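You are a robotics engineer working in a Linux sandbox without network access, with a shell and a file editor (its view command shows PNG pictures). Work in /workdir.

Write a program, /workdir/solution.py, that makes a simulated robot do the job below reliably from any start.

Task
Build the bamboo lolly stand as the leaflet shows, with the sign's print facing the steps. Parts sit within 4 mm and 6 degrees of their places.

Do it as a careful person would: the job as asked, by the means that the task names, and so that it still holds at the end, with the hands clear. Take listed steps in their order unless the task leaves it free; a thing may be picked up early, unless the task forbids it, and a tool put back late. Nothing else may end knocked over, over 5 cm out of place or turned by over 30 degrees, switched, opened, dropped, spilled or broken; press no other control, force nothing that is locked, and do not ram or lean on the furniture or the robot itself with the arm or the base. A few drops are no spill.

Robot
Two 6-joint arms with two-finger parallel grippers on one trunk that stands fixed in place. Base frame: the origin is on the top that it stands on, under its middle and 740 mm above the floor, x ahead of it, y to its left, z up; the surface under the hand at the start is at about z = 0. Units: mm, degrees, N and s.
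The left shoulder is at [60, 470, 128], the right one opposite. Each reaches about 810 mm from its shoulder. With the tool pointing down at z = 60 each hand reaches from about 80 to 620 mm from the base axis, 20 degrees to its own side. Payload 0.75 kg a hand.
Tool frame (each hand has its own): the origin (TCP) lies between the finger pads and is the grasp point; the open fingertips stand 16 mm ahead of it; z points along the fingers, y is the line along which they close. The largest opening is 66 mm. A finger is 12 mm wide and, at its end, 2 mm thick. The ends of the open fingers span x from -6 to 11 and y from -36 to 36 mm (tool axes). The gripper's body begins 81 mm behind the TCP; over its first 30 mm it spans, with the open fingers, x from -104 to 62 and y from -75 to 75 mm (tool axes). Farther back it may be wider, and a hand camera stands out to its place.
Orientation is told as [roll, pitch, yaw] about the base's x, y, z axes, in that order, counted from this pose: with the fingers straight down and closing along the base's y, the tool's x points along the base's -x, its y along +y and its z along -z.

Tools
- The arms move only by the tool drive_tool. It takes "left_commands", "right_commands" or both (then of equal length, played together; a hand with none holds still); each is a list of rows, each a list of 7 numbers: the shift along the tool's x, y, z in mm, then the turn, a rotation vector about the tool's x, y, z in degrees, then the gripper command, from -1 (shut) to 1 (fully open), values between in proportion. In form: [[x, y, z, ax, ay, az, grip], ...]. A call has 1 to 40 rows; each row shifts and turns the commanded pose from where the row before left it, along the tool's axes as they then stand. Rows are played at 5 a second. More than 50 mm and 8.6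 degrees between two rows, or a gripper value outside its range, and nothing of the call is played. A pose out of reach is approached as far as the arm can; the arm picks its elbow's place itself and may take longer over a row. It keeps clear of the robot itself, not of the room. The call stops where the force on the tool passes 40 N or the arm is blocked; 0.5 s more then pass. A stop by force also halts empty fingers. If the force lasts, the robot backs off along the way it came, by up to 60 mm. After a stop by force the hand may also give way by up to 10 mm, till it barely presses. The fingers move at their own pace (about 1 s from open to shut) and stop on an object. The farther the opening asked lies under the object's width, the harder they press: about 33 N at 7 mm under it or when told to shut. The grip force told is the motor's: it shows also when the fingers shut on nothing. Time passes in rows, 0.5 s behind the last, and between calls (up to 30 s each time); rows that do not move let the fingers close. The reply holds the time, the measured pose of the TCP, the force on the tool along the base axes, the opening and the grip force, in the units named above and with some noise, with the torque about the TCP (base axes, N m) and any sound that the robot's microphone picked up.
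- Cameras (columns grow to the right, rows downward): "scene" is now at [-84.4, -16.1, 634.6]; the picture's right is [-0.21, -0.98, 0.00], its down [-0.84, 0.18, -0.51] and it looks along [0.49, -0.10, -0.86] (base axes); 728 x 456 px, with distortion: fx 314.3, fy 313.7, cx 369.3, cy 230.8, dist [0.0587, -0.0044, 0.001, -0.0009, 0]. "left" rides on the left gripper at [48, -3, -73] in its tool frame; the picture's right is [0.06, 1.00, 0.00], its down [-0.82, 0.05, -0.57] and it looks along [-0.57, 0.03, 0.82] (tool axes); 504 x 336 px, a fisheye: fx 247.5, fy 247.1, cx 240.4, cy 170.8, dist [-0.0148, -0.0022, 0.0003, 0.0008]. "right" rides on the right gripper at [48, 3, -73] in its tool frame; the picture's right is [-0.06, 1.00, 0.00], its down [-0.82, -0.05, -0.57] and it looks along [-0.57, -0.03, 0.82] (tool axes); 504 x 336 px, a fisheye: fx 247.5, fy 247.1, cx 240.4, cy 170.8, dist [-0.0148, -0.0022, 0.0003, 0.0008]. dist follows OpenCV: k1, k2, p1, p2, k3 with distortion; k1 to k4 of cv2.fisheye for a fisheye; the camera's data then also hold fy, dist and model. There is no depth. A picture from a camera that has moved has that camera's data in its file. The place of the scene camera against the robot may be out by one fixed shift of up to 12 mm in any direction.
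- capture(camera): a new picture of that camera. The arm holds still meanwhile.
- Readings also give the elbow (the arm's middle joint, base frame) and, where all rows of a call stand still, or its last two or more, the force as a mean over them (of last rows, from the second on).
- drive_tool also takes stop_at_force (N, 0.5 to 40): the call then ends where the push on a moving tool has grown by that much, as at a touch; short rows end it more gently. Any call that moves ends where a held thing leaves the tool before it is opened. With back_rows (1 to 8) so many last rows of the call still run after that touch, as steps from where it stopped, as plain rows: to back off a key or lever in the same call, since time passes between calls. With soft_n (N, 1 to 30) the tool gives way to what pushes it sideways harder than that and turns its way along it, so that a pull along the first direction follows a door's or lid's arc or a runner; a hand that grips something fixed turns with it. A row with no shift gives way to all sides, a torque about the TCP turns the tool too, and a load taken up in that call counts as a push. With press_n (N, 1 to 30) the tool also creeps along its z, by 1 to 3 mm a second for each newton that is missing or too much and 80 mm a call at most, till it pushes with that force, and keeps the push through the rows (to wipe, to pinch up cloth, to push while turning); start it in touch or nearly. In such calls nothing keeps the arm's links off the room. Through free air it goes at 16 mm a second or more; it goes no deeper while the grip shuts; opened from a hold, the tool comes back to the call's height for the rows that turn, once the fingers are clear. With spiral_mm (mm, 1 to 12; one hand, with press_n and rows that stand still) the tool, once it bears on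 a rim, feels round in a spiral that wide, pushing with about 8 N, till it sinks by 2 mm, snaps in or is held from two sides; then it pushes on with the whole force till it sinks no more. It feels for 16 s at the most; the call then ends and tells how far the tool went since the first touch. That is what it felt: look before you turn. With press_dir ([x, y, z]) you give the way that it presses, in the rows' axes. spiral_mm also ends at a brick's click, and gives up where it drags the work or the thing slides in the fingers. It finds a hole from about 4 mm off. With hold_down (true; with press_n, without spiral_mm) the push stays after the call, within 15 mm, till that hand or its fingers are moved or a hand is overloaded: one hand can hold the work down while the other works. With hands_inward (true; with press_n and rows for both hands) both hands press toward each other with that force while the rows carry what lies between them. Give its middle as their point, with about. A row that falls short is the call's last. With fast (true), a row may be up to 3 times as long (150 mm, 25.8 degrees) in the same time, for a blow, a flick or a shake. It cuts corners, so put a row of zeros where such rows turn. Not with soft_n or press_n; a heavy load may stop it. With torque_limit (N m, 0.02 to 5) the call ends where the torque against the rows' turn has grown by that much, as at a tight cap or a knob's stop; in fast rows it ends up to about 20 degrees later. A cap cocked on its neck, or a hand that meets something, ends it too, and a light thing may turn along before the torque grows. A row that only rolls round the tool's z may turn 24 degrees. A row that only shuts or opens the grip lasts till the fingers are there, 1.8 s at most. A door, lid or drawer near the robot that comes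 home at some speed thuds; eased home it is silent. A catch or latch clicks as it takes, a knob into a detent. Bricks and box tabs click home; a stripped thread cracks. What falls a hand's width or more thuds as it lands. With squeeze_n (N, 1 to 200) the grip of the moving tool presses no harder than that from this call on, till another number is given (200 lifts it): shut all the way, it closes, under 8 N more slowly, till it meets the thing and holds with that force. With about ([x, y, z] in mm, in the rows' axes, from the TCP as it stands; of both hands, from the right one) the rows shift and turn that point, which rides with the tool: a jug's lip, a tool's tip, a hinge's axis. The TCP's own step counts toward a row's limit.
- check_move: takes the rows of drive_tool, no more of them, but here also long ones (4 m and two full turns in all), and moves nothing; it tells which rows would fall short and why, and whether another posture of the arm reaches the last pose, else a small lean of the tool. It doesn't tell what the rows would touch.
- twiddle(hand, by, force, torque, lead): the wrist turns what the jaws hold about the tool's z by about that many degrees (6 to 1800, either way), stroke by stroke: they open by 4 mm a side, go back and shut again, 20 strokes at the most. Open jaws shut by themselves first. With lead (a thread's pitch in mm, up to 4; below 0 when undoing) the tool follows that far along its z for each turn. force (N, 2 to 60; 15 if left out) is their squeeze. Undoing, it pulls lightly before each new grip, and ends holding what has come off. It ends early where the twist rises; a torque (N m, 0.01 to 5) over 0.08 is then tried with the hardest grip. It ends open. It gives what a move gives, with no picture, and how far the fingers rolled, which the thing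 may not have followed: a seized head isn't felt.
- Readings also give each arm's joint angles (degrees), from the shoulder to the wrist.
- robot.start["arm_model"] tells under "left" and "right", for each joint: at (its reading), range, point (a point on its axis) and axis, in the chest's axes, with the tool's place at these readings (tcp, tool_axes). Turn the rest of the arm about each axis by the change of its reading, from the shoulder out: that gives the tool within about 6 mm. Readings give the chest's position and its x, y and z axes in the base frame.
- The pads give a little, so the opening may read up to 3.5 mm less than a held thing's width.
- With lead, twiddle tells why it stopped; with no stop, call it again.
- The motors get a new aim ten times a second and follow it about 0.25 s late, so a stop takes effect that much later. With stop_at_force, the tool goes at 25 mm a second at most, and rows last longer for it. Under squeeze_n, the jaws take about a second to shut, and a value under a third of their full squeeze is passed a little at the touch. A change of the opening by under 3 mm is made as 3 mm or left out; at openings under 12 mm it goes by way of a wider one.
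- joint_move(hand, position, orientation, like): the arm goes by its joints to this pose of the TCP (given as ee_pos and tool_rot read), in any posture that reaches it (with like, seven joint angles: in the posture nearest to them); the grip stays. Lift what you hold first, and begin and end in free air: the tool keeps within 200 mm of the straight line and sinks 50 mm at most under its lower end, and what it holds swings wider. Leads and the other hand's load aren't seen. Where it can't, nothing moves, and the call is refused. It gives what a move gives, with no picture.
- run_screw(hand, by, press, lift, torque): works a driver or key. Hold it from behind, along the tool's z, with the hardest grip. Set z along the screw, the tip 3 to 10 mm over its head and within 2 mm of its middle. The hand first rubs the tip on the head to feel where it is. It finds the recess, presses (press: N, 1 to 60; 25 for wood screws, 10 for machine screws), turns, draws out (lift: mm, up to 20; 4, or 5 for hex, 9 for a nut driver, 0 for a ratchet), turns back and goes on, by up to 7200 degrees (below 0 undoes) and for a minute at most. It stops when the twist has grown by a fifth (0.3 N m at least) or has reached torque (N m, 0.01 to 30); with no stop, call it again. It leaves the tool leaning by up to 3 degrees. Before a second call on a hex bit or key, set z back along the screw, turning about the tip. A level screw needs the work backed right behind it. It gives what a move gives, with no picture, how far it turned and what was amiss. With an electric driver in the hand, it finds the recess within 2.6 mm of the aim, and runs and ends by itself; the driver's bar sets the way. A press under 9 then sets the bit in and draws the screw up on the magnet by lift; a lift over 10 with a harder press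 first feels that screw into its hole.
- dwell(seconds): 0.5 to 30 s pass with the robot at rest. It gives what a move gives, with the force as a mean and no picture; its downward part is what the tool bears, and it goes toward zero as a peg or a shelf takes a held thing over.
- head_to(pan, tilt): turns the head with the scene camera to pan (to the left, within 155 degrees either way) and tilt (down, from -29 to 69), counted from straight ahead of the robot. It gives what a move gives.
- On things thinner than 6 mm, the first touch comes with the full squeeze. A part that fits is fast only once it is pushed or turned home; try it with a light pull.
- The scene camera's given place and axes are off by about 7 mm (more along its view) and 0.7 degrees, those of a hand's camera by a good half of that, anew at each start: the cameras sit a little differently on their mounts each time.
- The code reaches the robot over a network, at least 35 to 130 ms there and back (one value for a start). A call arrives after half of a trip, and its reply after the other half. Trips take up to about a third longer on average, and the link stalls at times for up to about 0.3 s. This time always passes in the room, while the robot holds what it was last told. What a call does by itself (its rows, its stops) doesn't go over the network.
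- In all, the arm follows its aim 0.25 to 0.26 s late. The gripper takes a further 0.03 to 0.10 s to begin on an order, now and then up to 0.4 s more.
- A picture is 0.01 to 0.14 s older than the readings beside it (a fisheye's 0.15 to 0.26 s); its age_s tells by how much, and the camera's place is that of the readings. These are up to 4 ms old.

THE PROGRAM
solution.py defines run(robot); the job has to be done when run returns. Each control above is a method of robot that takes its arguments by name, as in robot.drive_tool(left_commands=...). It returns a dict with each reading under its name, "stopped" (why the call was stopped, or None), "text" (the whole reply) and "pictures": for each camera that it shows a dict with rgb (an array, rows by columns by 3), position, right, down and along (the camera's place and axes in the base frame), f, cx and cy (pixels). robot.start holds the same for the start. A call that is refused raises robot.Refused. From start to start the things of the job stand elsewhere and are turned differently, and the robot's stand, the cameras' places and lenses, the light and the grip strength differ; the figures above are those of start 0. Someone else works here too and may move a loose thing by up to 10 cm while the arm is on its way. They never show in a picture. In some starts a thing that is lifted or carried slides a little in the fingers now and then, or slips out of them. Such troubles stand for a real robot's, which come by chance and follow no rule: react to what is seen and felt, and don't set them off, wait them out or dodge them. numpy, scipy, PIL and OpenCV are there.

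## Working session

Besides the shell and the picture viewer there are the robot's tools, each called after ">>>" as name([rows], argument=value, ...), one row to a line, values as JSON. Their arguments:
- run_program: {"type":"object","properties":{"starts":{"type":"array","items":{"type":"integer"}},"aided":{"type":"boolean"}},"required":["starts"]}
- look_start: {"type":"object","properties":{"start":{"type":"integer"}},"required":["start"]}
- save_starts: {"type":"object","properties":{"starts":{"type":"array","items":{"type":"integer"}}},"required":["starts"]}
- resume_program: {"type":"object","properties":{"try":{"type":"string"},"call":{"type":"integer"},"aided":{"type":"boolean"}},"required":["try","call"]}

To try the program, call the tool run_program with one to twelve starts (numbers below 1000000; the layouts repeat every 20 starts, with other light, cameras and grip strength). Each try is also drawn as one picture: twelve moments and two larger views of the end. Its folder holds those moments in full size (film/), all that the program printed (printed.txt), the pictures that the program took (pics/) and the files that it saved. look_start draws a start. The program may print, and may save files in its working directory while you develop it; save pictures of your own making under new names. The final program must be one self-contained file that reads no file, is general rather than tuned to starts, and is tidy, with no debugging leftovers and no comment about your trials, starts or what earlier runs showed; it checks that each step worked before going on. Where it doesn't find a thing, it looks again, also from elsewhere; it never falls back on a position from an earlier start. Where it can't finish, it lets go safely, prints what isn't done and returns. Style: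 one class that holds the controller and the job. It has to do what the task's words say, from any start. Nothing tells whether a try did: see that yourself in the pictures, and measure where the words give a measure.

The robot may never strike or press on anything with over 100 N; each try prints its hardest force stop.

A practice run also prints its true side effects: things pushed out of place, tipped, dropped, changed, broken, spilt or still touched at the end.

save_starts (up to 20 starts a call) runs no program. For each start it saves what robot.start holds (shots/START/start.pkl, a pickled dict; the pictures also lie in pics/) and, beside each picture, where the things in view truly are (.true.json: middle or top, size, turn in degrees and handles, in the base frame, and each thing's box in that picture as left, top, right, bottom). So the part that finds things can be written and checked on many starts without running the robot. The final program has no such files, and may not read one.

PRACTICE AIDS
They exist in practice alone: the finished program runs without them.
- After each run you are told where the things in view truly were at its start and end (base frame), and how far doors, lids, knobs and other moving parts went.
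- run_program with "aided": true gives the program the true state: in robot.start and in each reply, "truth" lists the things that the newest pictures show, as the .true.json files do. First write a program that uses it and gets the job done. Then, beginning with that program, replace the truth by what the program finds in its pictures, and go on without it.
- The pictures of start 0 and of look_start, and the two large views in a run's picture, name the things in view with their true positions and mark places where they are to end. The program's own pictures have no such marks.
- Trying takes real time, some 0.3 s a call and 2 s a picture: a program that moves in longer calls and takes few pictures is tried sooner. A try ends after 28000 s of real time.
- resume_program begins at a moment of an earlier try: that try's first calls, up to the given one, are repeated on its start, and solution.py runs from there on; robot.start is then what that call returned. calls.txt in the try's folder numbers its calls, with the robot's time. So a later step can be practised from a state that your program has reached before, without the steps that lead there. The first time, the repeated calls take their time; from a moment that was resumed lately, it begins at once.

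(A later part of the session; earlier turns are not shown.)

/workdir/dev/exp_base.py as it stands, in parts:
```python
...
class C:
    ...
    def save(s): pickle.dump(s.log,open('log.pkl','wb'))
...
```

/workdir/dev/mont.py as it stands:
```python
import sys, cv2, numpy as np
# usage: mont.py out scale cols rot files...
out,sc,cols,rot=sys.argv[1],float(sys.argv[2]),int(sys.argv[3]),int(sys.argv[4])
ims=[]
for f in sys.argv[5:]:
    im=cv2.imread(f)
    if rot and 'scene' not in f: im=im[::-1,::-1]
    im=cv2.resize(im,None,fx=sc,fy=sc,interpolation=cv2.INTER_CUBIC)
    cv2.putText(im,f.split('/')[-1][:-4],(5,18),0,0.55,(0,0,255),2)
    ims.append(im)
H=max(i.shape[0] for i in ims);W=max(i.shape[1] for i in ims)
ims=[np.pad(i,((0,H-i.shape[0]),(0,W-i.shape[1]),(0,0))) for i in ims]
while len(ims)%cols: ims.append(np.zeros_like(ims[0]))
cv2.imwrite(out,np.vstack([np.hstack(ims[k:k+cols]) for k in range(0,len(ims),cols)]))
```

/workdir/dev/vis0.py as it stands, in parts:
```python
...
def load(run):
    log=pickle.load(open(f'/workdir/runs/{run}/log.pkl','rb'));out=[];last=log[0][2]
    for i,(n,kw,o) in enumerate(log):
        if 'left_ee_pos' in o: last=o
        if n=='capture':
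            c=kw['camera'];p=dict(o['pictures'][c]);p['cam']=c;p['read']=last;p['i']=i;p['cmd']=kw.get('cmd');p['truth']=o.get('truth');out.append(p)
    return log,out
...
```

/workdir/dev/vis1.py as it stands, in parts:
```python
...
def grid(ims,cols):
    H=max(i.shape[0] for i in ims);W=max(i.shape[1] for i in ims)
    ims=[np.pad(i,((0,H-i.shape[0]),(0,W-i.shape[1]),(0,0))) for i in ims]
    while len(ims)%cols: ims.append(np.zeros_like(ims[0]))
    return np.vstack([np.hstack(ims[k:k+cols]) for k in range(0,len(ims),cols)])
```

```bash
cd /workdir && ls runs/005_start0/pics/*.png | tr '\n' ' '; echo; ls runs/004_start0/pics/*.png | tr '\n' ' '; cat dev/e3.py; python dev/mont.py dev/m1.png 0.62 5 0 $(ls runs/005_start0/pics/*_left.png runs/005_start0/pics/*_right.png | sort | head -25)
```

```text
runs/005_start0/pics/000_left.png runs/005_start0/pics/000_right.png runs/005_start0/pics/000_scene.png runs/005_start0/pics/125_left.png runs/005_start0/pics/127_left.png runs/005_start0/pics/130_left.png runs/005_start0/pics/132_left.png runs/005_start0/pics/136_left.png runs/005_start0/pics/139_right.png runs/005_start0/pics/142_right.png runs/005_start0/pics/144_right.png runs/005_start0/pics/146_right.png runs/005_start0/pics/148_right.png runs/005_start0/pics/157_left.png runs/005_start0/pics/159_left.png runs/005_start0/pics/162_left.png runs/005_start0/pics/164_left.png runs/005_start0/pics/166_left.png runs/005_start0/pics/169_left.png runs/005_start0/pics/171_right.png runs/005_start0/pics/173_right.png runs/005_start0/pics/175_right.png runs/005_start0/pics/181_right.png runs/005_start0/pics/183_right.png runs/005_start0/pics/184_scene.png runs/005_start0/pics/186_right.png runs/005_start0/pics/187_scene.png runs/005_start0/pics/189_scene.png 
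runs/004_start0/pics/000_left.png runs/004_start0/pics/000_right.png runs/004_start0/pics/000_scene.png runs/004_start0/pics/005_scene.png runs/004_start0/pics/008_right.png runs/004_start0/pics/011_right.png runs/004_start0/pics/013_right.png runs/004_start0/pics/016_right.png runs/004_start0/pics/018_right.png runs/004_start0/pics/020_right.png runs/004_start0/pics/023_right.png runs/004_start0/pics/025_right.png runs/004_start0/pics/028_right.png runs/004_start0/pics/031_right.png runs/004_start0/pics/034_right.png runs/004_start0/pics/037_right.png runs/004_start0/pics/040_right.png runs/004_start0/pics/042_right.png runs/004_start0/pics/044_right.png runs/004_start0/pics/047_right.png runs/004_start0/pics/049_right.png runs/004_start0/pics/051_right.png runs/004_start0/pics/054_right.png runs/004_start0/pics/056_right.png runs/004_start0/pics/058_right.png runs/004_start0/pics/061_right.png runs/004_start0/pics/063_right.png runs/004_start0/pics/065_right.png runs/004_start0/pics/068_right.png runs/004_start0/pics/070_right.png runs/004_start0/pics/073_right.png runs/004_start0/pics/074_scene.png runs/004_start0/pics/076_left.png runs/004_start0/pics/078_left.png runs/004_start0/pics/081_left.png runs/004_start0/pics/083_left.png runs/004_start0/pics/086_left.png runs/004_start0/pics/088_left.png runs/004_start0/pics/090_left.png runs/004_start0/pics/093_left.png runs/004_start0/pics/095_left.png runs/004_start0/pics/098_left.png runs/004_start0/pics/100_left.png runs/004_start0/pics/105_left.png runs/004_start0/pics/107_left.png runs/004_start0/pics/110_left.png runs/004_start0/pics/112_left.png runs/004_start0/pics/179_left.png runs/004_start0/pics/181_left.png runs/004_start0/pics/183_left.png runs/004_start0/pics/185_left.png runs/004_start0/pics/187_left.png OFF={'right':np.array([1.14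,0.56,-0.49,-3.35,1.02,-0.34]),'left':np.array([0.83,-0.29,0.43,-0.79,-1.56,-0.23])}
def run(robot):
    c=C(robot); c.arm={h:Arm(robot.start,h) for h in('left','right')}
    try: body(c)
    finally: c.save()
def qnow(c,h): return np.array(c.last[h+'_joint angles'])[JI]
def tgo(c,h,p,r,**kw):
    a=c.arm[h];q=a.ik(T_(p,rpy(r)),qnow(c,h));T=a.fk(q-OFF[h])[0]
    return c.go(h,T[:3,3],T[:3,:3],**kw)
def look(c,h,target,dist,az,el):
    R=rpy([0,35-el,az]);al=R@np.array([-0.57,0,0.82])
    p=np.array(target)-al*dist-R@np.array([48,0,-73])
    tgo(c,h,p,[0,35-el,az],hold=3); c.cap(h)
def body(c):
    c.go('right',[300,-350,300],[0,0,0]); c.call('head_to',pan=0,tilt=58)
    h='left';a=c.arm[h]
    for P in ([260,30,120],):
        c.go(h,[P[0],P[1],200],[0,0,-60]);c.go(h,P,[0,0,-60]); q0=a.ik(T_(*c.cmd[h]),qnow(c,h))
        for j in range(6):
            st=[.25,.6,.4,.4,.4,.4][j];out=[]
            for k in (1,2,3,4,3,2,1,0,-1,-2,-3,-4,-3,-2,-1,0):
                q=q0.copy();q[j]+=k*st;T=a.fk(q)[0];o=c.go(h,T[:3,3],T[:3,:3],hold=1,quiet=True)
                out.append((a.ik(reading(o,h),q)-q)[j])
            print('joint',j,'step',st,'read-cmd',np.round(out,2).tolist())
    c.go(h,[260,30,220],[0,0,-60])
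    # side
    tgo(c,h,[306,231,220],[0,0,0]); c.g[h]=0.2; tgo(c,h,[306,231,130],[0,0,0],hold=3);c.cap(h);tgo(c,h,[300,231,55],[0,-20,0],hold=6,step=10);c.cap(h)
    c.g[h]=-1;tgo(c,h,[300,231,55],[0,-20,0],hold=6);c.cap(h);tgo(c,h,[300,231,130],[0,-20,0],step=10,hold=3);c.cap(h)
    tgo(c,h,[260,231,230],[0,-20,0]);tgo(c,h,[280,60,200],[0,-20,0],hold=3);c.cap(h)
    c.go('right',[280,-250,250],[0,0,90])
    for d,az,el,z in((330,90,75,260),(160,90,85,165),(130,90,100,160),(130,50,95,160),(260,40,75,280)): look(c,'right',[285,60,z],d,az,el)
    c.go('right',[280,-250,250],[0,0,90])
    tgo(c,h,[260,231,230],[0,-20,0]);tgo(c,h,[300,231,110],[0,-20,0],hold=5);tgo(c,h,[300,231,72],[0,-20,0],hold=5,step=5)
    c.g[h]=0.2;tgo(c,h,[300,231,72],[0,-20,0],hold=5);tgo(c,h,[290,231,230],[0,-20,0]);c.cap(h)
    # pole
    tgo(c,h,[414,330,230],[0,0,0],hold=4);c.cap(h);tgo(c,h,[414,330,125],[0,0,0],hold=6,step=10);c.cap(h)
    c.g[h]=-1;tgo(c,h,[414,330,125],[0,0,0],hold=6);c.cap(h);tgo(c,h,[414,330,290],[0,0,0],step=10,hold=3);c.cap(h)
    tgo(c,h,[280,60,280],[0,0,0],hold=3);c.cap(h)
    for d,az,el,z in((230,90,75,220),(110,90,90,165),(110,90,105,165)): look(c,'right',[280,60,z],d,az,el)
    c.go('right',[280,-250,250],[0,0,90]);tgo(c,h,[300,300,300],[0,0,0]);
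    # drag the base by its slot
    h='right';c.g[h]=0.6
    tgo(c,h,[345,-141,120],[0,0,93]);tgo(c,h,[345,-141,60],[0,0,93],hold=5);c.cap(h);tgo(c,h,[345,-141,28],[0,0,93],hold=5,step=5);c.cap(h);c.cap('scene')
    tgo(c,h,[265,-110,28],[0,0,60],hold=5,step=5);c.cap(h);c.cap('scene')
    tgo(c,h,[265,-110,150],[0,0,60],hold=5,step=10);c.cap('scene')
```

View /workdir/dev/m1.png

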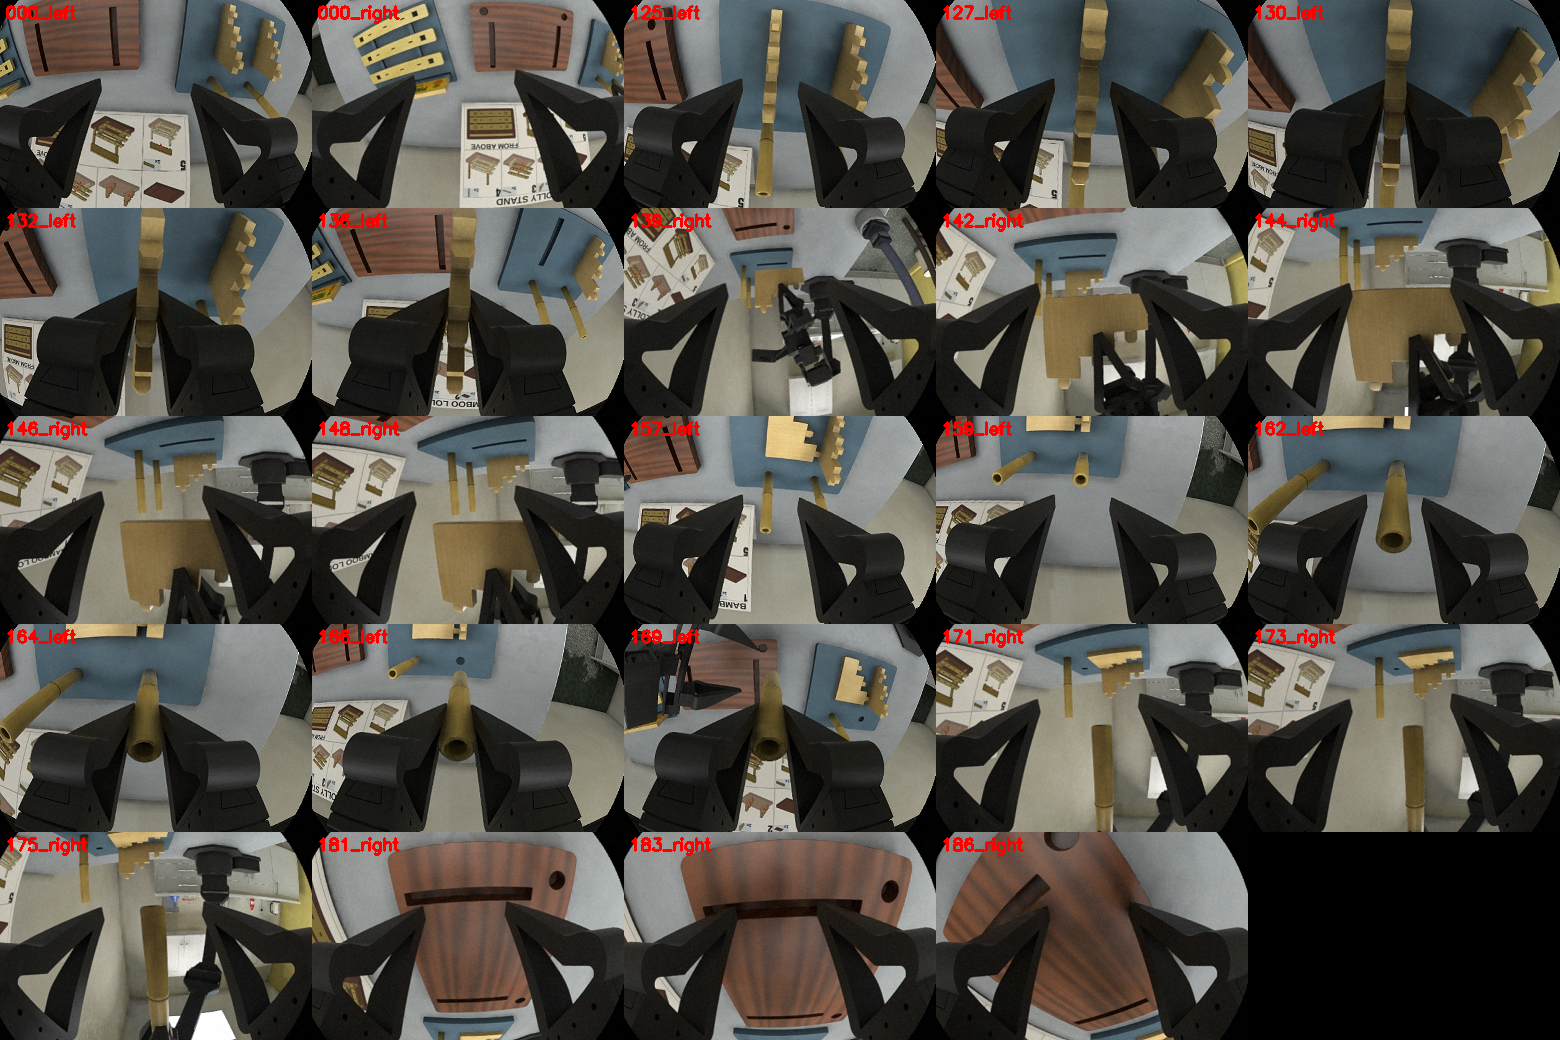

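```bash
cd /workdir && python - <<'E'
import cv2,numpy as np
def g(f,box,z):
    im=cv2.imread(f)[box[1]:box[3],box[0]:box[2]]
    im=(255*(im/255.)**0.55).astype(np.uint8)
    return cv2.resize(im,None,fx=z,fy=z,interpolation=cv2.INTER_CUBIC)
import sys;sys.path.insert(0,'dev')
from vis1 import grid
a=g('runs/005_start0/pics/159_left.png',(0,80,504,336),1.6)
b=g('runs/005_start0/pics/000_right.png',(0,80,504,336),1.6)
c=g('runs/005_start0/pics/139_right.png',(150,80,350,336),3.2)[::-1,::-1]
d=g('runs/005_start0/pics/144_right.png',(200,120,450,336),3.2)[::-1,::-1]
cv2.imwrite('dev/m1.png',np.vstack([grid([a,b],2)[:,:1600],grid([c,d],2)[:,:1600]]))
E
```

```text
(no output)
```

View /workdir/dev/m1.png

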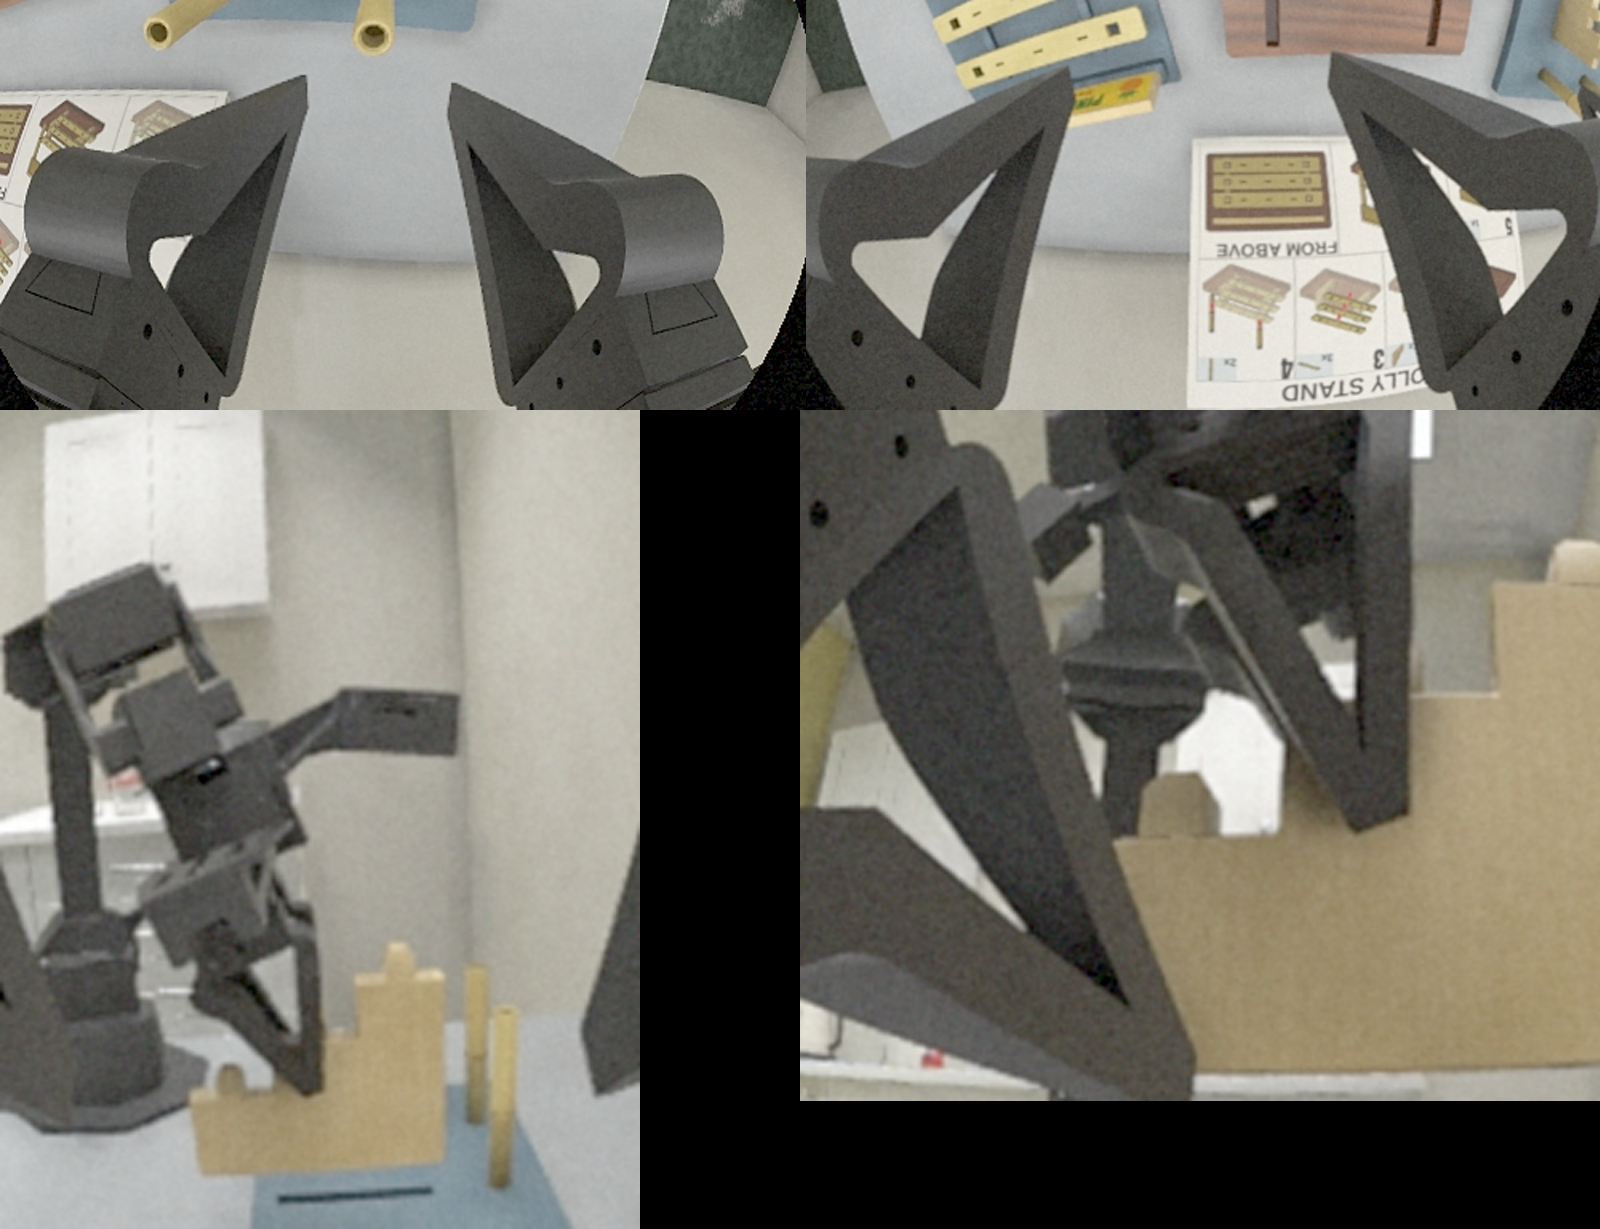

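```bash
cd /workdir && python dev/mont.py dev/m1.png 0.5 4 0 $(for i in 1 2 3 4 5 6 7 8 9 10 11 12 13 14 15 16 17 18 19 0; do echo shots/$i/pics/000_scene.png; done)
```

```text
(no output)
```

View /workdir/dev/m1.png

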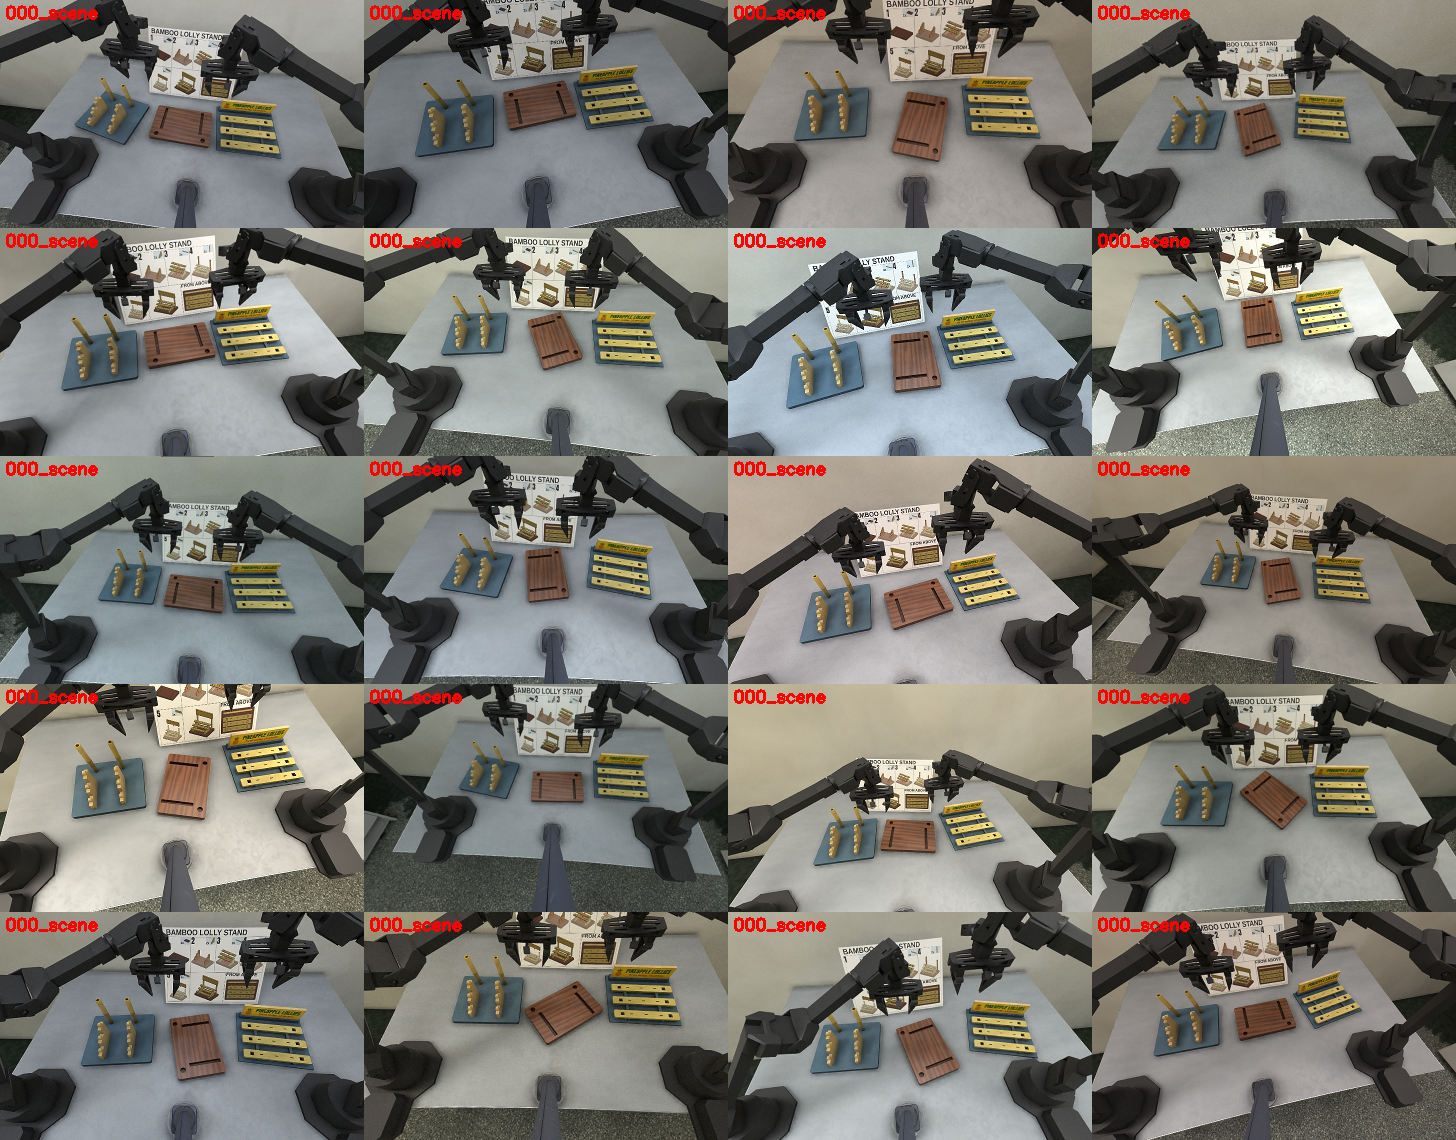

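```bash
cd /workdir/dev && df -h . | tail -1; cat t7.py; python - <<'E'
from kin0 import *
np.set_printoptions(precision=3,suppress=True,linewidth=200)
for n in (0,5):
    s=pickle.load(open(f'../shots/{n}/start.pkl','rb'))
    print(s.keys())
    for h in('left','right'):
        m=s['arm_model'][h];print({k:v for k,v in m.items()})
    print(s['chest position'],s['chest axes'])
s=pickle.load(open(f'../shots/0/start.pkl','rb'));print(s['text'])
E
```

```text
/dev/vda        252G  1.6G   80G   2% /
from kin0 import *
from vis1 import *
from scipy.optimize import least_squares
np.set_printoptions(suppress=True,linewidth=200,precision=2)
log,P=load('004_start0');G,res=pickle.load(open('res1.pkl','rb'));st=log[0][2]
W=dict(base=pose([321,-57,0],93),pboard=pose([341,280,0],-90.3),rboard=pose([359,-379,0],-78.7))
S=shapes(G);B=layout(G,W)
def grav(arm,q):
    T,J,A,Pt=arm.fk(q)
    M=[(1,(Pt[1]+Pt[2])/2,.8),(2,(Pt[2]+Pt[3])/2,.35),(3,(Pt[3]+Pt[4])/2,.4),(4,(Pt[4]+Pt[5])/2,.12),(5,app(T,np.array([0,0,-110.])),.7)]
    return np.array([sum(A[j]@np.cross(c-Pt[j],[0,0,-9.81*m])/1000 for l,c,m in M if l>=j) for j in range(6)])
for h in('right','left'):
    arm=Arm(st,h);X=inv(reading(st,h))@campose(st['pictures'][h]);D=[]
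    for k,(T,use) in res.items():
        p=P[k]
        if p['cam']!=h: continue
        prepare(p,S,B,T);T,s=refine(p,S,B,T,use,(2.5,2.5),(99,)*6)
        q=np.array(p['read'][h+'_joint angles'])[JI];q=arm.ik(reading(p['read'],h),q);qc=arm.ik(p['cmd'][h],q)
        C=inv(s['H'])*4+np.diag([.1,.1,.1,.03,.03,.03])**2
        D.append((k,q,T,np.linalg.cholesky(inv(C)).T,use[0],grav(arm,q),qc-q))
    def f(x,mode,out=False):
        r=[];E=[]
        for k,q,T,Wt,o,g,dq in D:
            qt=q+x[:6]+x[12:18]*g*mode[0]+mode[1]*x[27:33]*np.tanh(dq/.2)+mode[2]*x[33:39]*np.tanh(g/.05)
            ob=x[18+3*o:21+3*o];c=B[o][1][:3,3]
            To=pose(c+[ob[0],ob[1],0],ob[2])@pose(-c)@T
            Tm=pose(x[39:42]*mode[3])@arm.fk(qt)[0]@X@twist(x[6:12])
            e=untwist(inv(To)@Tm);r.append(Wt@e);E.append(np.r_[k,e,arm.ik(To@inv(X@twist(x[6:12])),q)-qt,g])
        if out: return np.array(E)
        return np.r_[np.concatenate(r),x[:6]/3,x[6:12]/[4,4,4,.5,.5,.5],x[12:18]/2,x[18:27]/np.tile([.4,.4,.3],3),x[27:39]/1,x[39:42]/3]
    for mode in((0,0,0,0),(1,0,0,0),(1,0,0,1),(1,1,0,0),(1,0,1,0),(1,0,1,1)):
        o=least_squares(f,np.zeros(42),args=(mode,));x=o.x
        print(h,mode,'cost',round(o.cost*2),'n',6*len(D),'rms',f(x,mode,True)[:,1:7].std(0));print('   off',x[:6],'he',x[6:12],'\n   comp',x[12:18],'bl',x[27:33],'gb',x[33:39],'sh',x[39:])
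    if h=='right':print(f(x,mode,True))
dict_keys(['stopped', 'text', 'clock', 'left_ee_pos', 'left_tool_rot', 'left_force', 'left_wrist_torque', 'left_gripper_width', 'left_gripper_force', 'left_joint angles', 'left_elbow', 'right_ee_pos', 'right_tool_rot', 'right_force', 'right_wrist_torque', 'right_gripper_width', 'right_gripper_force', 'right_joint angles', 'right_elbow', 'chest position', 'chest axes', 'head pan, tilt', 'pictures', 'arm_model'])
{'at': [53.13, 23.6, 0.0, 58.79, 0.0, 98.4, 53.05], 'range': [[-175.0, 175.0], [-104.0, 70.0], [0.0, 0.0], [2.0, 178.0], [-175.0, 175.0], [-105.0, 126.0], [-175.0, 175.0]], 'point': [[60.0, 470.0, -48.0], [60.0, 470.0, 0.0], [60.0, 470.0, 0.0], [164.8, 330.3, 251.1], [283.8, 171.7, 277.6], [343.2, 92.4, 290.8], [342.4, 93.5, 186.1]], 'axis': [[0.0, 0.0, -1.0], [0.8, 0.6, 0.0], [0.0, 0.0, 0.0], [0.8, 0.6, 0.0], [-0.5947, 0.7929, -0.1324], [0.8, 0.6, -0.0001], [0.0084, -0.0111, 0.9999]], 'slides': [False, False, False, False, False, False, False], 'tcp': [341.6, 94.6, 91.1], 'tool_axes': [[-1.0, 0.0005, 0.0076], [0.0006, 0.9999, 0.0111], [-0.0076, 0.0111, -0.9999]]}
{'at': [49.46, 3.78, 0.0, 70.91, 0.12, 105.87, 49.34], 'range': [[-175.0, 175.0], [-104.0, 70.0], [0.0, 0.0], [2.0, 178.0], [-175.0, 175.0], [-105.0, 126.0], [-175.0, 175.0]], 'point': [[60.0, -470.0, -48.0], [60.0, -470.0, 0.0], [60.0, -470.0, 0.0], [111.5, -409.8, 295.5], [236.9, -263.2, 348.3], [299.6, -189.9, 374.7], [298.7, -190.6, 269.9]], 'axis': [[0.0, 0.0, 1.0], [-0.7599, 0.65, 0.0], [0.0, 0.0, 0.0], [-0.7599, 0.65, 0.0], [0.6269, 0.733, 0.2641], [-0.7603, 0.6496, 0.0021], [-0.0079, -0.0061, -1.0]], 'slides': [False, False, False, False, False, False, False], 'tcp': [298.1, -191.1, 174.9], 'tool_axes': [[-1.0, -0.0018, 0.0071], [-0.0018, 1.0, -0.0061], [-0.0071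, -0.0061, -1.0]]}
[-0.0, 0.1, 128.0] [[1.0, 0.0004, 0.0], [-0.0004, 1.0, 0.0], [0.0, 0.0, 1.0]]
dict_keys(['stopped', 'text', 'clock', 'left_ee_pos', 'left_tool_rot', 'left_force', 'left_wrist_torque', 'left_gripper_width', 'left_gripper_force', 'left_joint angles', 'left_elbow', 'right_ee_pos', 'right_tool_rot', 'right_force', 'right_wrist_torque', 'right_gripper_width', 'right_gripper_force', 'right_joint angles', 'right_elbow', 'chest position', 'chest axes', 'head pan, tilt', 'pictures', 'arm_model'])
{'at': [54.03, 28.3, 0.0, 51.19, -0.02, 101.32, 53.89], 'range': [[-175.0, 175.0], [-104.0, 70.0], [0.0, 0.0], [2.0, 178.0], [-175.0, 175.0], [-105.0, 126.0], [-175.0, 175.0]], 'point': [[60.0, 470.0, -48.0], [60.0, 470.0, 0.0], [60.0, 470.0, 0.0], [174.3, 312.5, 236.0], [289.9, 153.3, 272.5], [347.6, 73.8, 290.7], [346.8, 75.0, 186.0]], 'axis': [[0.0, 0.0, -1.0], [0.8093, 0.5874, 0.0], [0.0, 0.0, 0.0], [0.8093, 0.5874, 0.0], [-0.5776, 0.7957, -0.1825], [0.8092, 0.5875, 0.0004], [0.0079, -0.0115, 0.9999]], 'slides': [False, False, False, False, False, False, False], 'tcp': [346.1, 76.1, 91.0], 'tool_axes': [[-1.0, 0.0014, 0.0071], [0.0015, 0.9999, 0.0115], [-0.0071, 0.0115, -0.9999]]}
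{'at': [39.98, 4.63, 0.0, 85.78, -0.04, 90.26, 39.81], 'range': [[-175.0, 175.0], [-104.0, 70.0], [0.0, 0.0], [2.0, 178.0], [-175.0, 175.0], [-105.0, 126.0], [-175.0, 175.0]], 'point': [[60.0, -470.0, -48.0], [60.0, -470.0, 0.0], [60.0, -470.0, 0.0], [124.0, -416.3, 294.3], [277.3, -287.8, 292.8], [353.9, -223.6, 292.1], [353.0, -224.4, 187.4]], 'axis': [[0.0, 0.0, 1.0], [-0.6425, 0.7663, 0.0], [0.0, 0.0, 0.0], [-0.6425, 0.7663, 0.0], [0.7663, 0.6425, -0.007], [-0.6425, 0.7663, -0.0008], [-0.0084, -0.0081, -0.9999]], 'slides': [False, False, False, False, False, False, False], 'tcp': [352.3, -225.2, 92.4], 'tool_axes': [[-1.0, -0.0021, 0.0076], [-0.0022, 1.0, -0.0081], [-0.0076, -0.0081, -0.9999]]}
[0.1, -0.0, 128.2] [[1.0, 0.0, 0.0], [0.0, 1.0, 0.0], [0.0, 0.0, 1.0]]
clock: 0.0
left_ee_pos: [341.5, 94.6, 219.0]
left_tool_rot: [0.6, 0.4, 0.0]
left_force: [0.0, -1.2, 0.9]
left_wrist_torque: [0.02, 0.01, 0.02]
left_gripper_width: 65.9
left_gripper_force: 0.0
left_joint angles: [53.1, 23.6, 0.0, 58.8, 0.0, 98.4, 53.1]
left_elbow: [165.1, 329.9, 379.1]
right_ee_pos: [298.2, -191.1, 302.9]
right_tool_rot: [-0.3, 0.4, 0.1]
right_force: [0.4, 0.3, -0.7]
right_wrist_torque: [-0.02, -0.02, 0.01]
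right_gripper_width: 65.9
right_gripper_force: 0.0
right_joint angles: [49.5, 3.8, 0.0, 70.9, 0.1, 105.9, 49.3]
right_elbow: [111.9, -410.0, 423.1]
chest position: [-0.0, 0.1, 128.0]
chest axes: [[1.0, 0.0004, 0.0], [-0.0004, 1.0, 0.0], [0.0, 0.0, 1.0]]
head pan, tilt: [-12.0, 59.6]
```

```bash
cd /workdir/dev && cat > k1.py <<'E'
import numpy as np, pickle
from scipy.spatial.transform import Rotation as Rot
np.set_printoptions(precision=3,suppress=True,linewidth=200)
def rot(a,t):
    c,s=np.cos(t),np.sin(t);R=np.eye(3);i,j=(a+1)%3,(a+2)%3;R[i,i]=R[j,j]=c;R[j,i]=s;R[i,j]=-s;return R
SH={'left':np.array([60,470,128.]),'right':np.array([60,-470,128.])}
UP,FO,HA,KN=305.85,300.,199.7,np.arctan2(59.55,300)
def fk(h,q):
    R1=rot(2,q[0]);el=SH[h]+R1@rot(1,q[1]+KN)[:,2]*UP;R3=R1@rot(1,q[1]+q[2]-np.pi/2);w=el+R3[:,0]*FO
    R4=R3@rot(0,q[3]);R5=R4@rot(1,q[4]);T=np.eye(4);T[:3,:3]=R5@rot(0,q[5])@rot(1,np.pi/2);T[:3,3]=w+R5[:,0]*HA
    A=np.array([R1[:,2],R1[:,1],R1[:,1],R3[:,0],R4[:,1],R5[:,0]]);P=np.array([SH[h],SH[h],el,w,w,w])
    return T,A,P
def ik(h,T):
    w=T[:3,3]-HA*T[:3,2]-SH[h];r=np.hypot(w[0],w[1]);d=np.linalg.norm(w)
    a=np.arccos((UP**2+d*d-FO**2)/(2*UP*d));b=np.arccos((FO**2+d*d-UP**2)/(2*FO*d));e=np.arctan2(w[2],r)
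    q1=np.arctan2(w[1],w[0]);q2=np.pi/2-e-a-KN;p=b-e
    M=(rot(2,q1)@rot(1,p)).T@T[:3,:3]@rot(1,-np.pi/2)
    return np.array([q1,q2,p-q2+np.pi/2,np.arctan2(M[1,0],-M[2,0]),np.arccos(M[0,0]),np.arctan2(M[0,1],M[0,2])])
def reading(o,h):
    T=np.eye(4);T[:3,:3]=Rot.from_euler('xyz',o[h+'_tool_rot'],degrees=True).as_matrix()@np.diag([-1.,1,-1]);T[:3,3]=o[h+'_ee_pos'];return T
if __name__=='__main__':
  import matplotlib
E
python - <<'E'
import sys;sys.path.insert(0,'.')
src=open('k1.py').read().split("if __name__")[0];open('k1.py','w').write(src)
from k1 import *
D=[]
for run in('004_start0','005_start0','006_start0'):
    log=pickle.load(open(f'../runs/{run}/log.pkl','rb'));prev={}
    for n,kw,o in log:
        if n!='drive_tool':continue
        h='left' if 'left_commands' in kw else 'right'
        T=reading(o,h);q=ik(h,T);qc=ik(h,kw['cmd'][h]);_,A,P=fk(h,q)
        if not np.isfinite(qc).all() or abs(np.degrees(qc-q)).max()>4 or q[4]<.3: continue
        tau=np.cross(A,T[:3,3]-P)@o[h+'_force']/1000+A@o[h+'_wrist_torque']
        w=P[3]-SH[h];e=P[2]-SH[h];t=T[:3,3]-100*T[:3,2]-SH[h];u=np.array([np.cos(q[0]),np.sin(q[0]),0])
        D.append(np.r_[np.degrees(qc-q),tau,e@u,w@u,t@u,h=='left',np.degrees(q)-np.array(o[h+'_joint angles'])[[0,1,3,4,5,6]]*[-1 if h=='left' else 1,1,1,-1 if h=='left' else 1,1,-1 if h=='left' else 1],np.degrees(q-prev.get(h,q))]);prev[h]=q
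D=np.array(D);print(len(D),'q vs reading',D[:,16:22].mean(0),D[:,16:22].std(0))
for l in(0,1):
  E=D[D[:,15]==l]
  for j in range(6):
    X=np.c_[E[:,6+j],np.ones(len(E)),(E[:,12:15]-E[:,12:15].mean(0))/100];c=np.linalg.lstsq(X,E[:,j],rcond=None)[0]
    print(l,j,c,'res',(X@c-E[:,j]).std().round(3),'sd',E[:,j].std().round(3))
np.save('fr.npy',D)
E
python -c "import matplotlib; print(matplotlib.__version__)"
```

```text
323 q vs reading [-0.003 -0.014  0.023 -0.004 -0.047 -0.002] [0.036 0.042 0.055 0.044 0.053 0.063]
0 0 [-0.293  0.117  0.347 -0.596  0.202] res 0.181 sd 0.287
0 1 [-0.108  0.158  0.834 -1.932  1.217] res 0.625 sd 0.683
0 2 [-0.154 -0.172  0.53  -0.036 -0.201] res 0.326 sd 0.457
0 3 [-0.585  0.042 -0.627 -0.145  1.07 ] res 0.239 sd 0.335
0 4 [ 0.061  0.033 -1.072  0.846 -0.035] res 0.338 sd 0.364
0 5 [-4.252  0.171 -0.507  0.703 -0.251] res 0.256 sd 0.308
1 0 [-0.134 -0.006 -0.069 -0.038  0.189] res 0.144 sd 0.165
1 1 [-0.151  0.05   1.325 -0.448 -0.717] res 0.589 sd 0.621
1 2 [-0.164  0.087  1.299 -0.505 -0.46 ] res 0.293 sd 0.428
1 3 [-0.22  -0.131  0.208  0.374 -0.905] res 0.194 sd 0.317
1 4 [ 0.029  0.009 -0.901  0.899 -0.168] res 0.236 sd 0.26
1 5 [-2.005 -0.048 -0.705  0.044  0.804] res 0.247 sd 0.29Traceback (most recent call last):
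  File "<string>", line 1, in <module>
    import matplotlib; print(matplotlib.__version__)
    ^^^^^^^^^^^^^^^^^
ModuleNotFoundError: No module named 'matplotlib'
```

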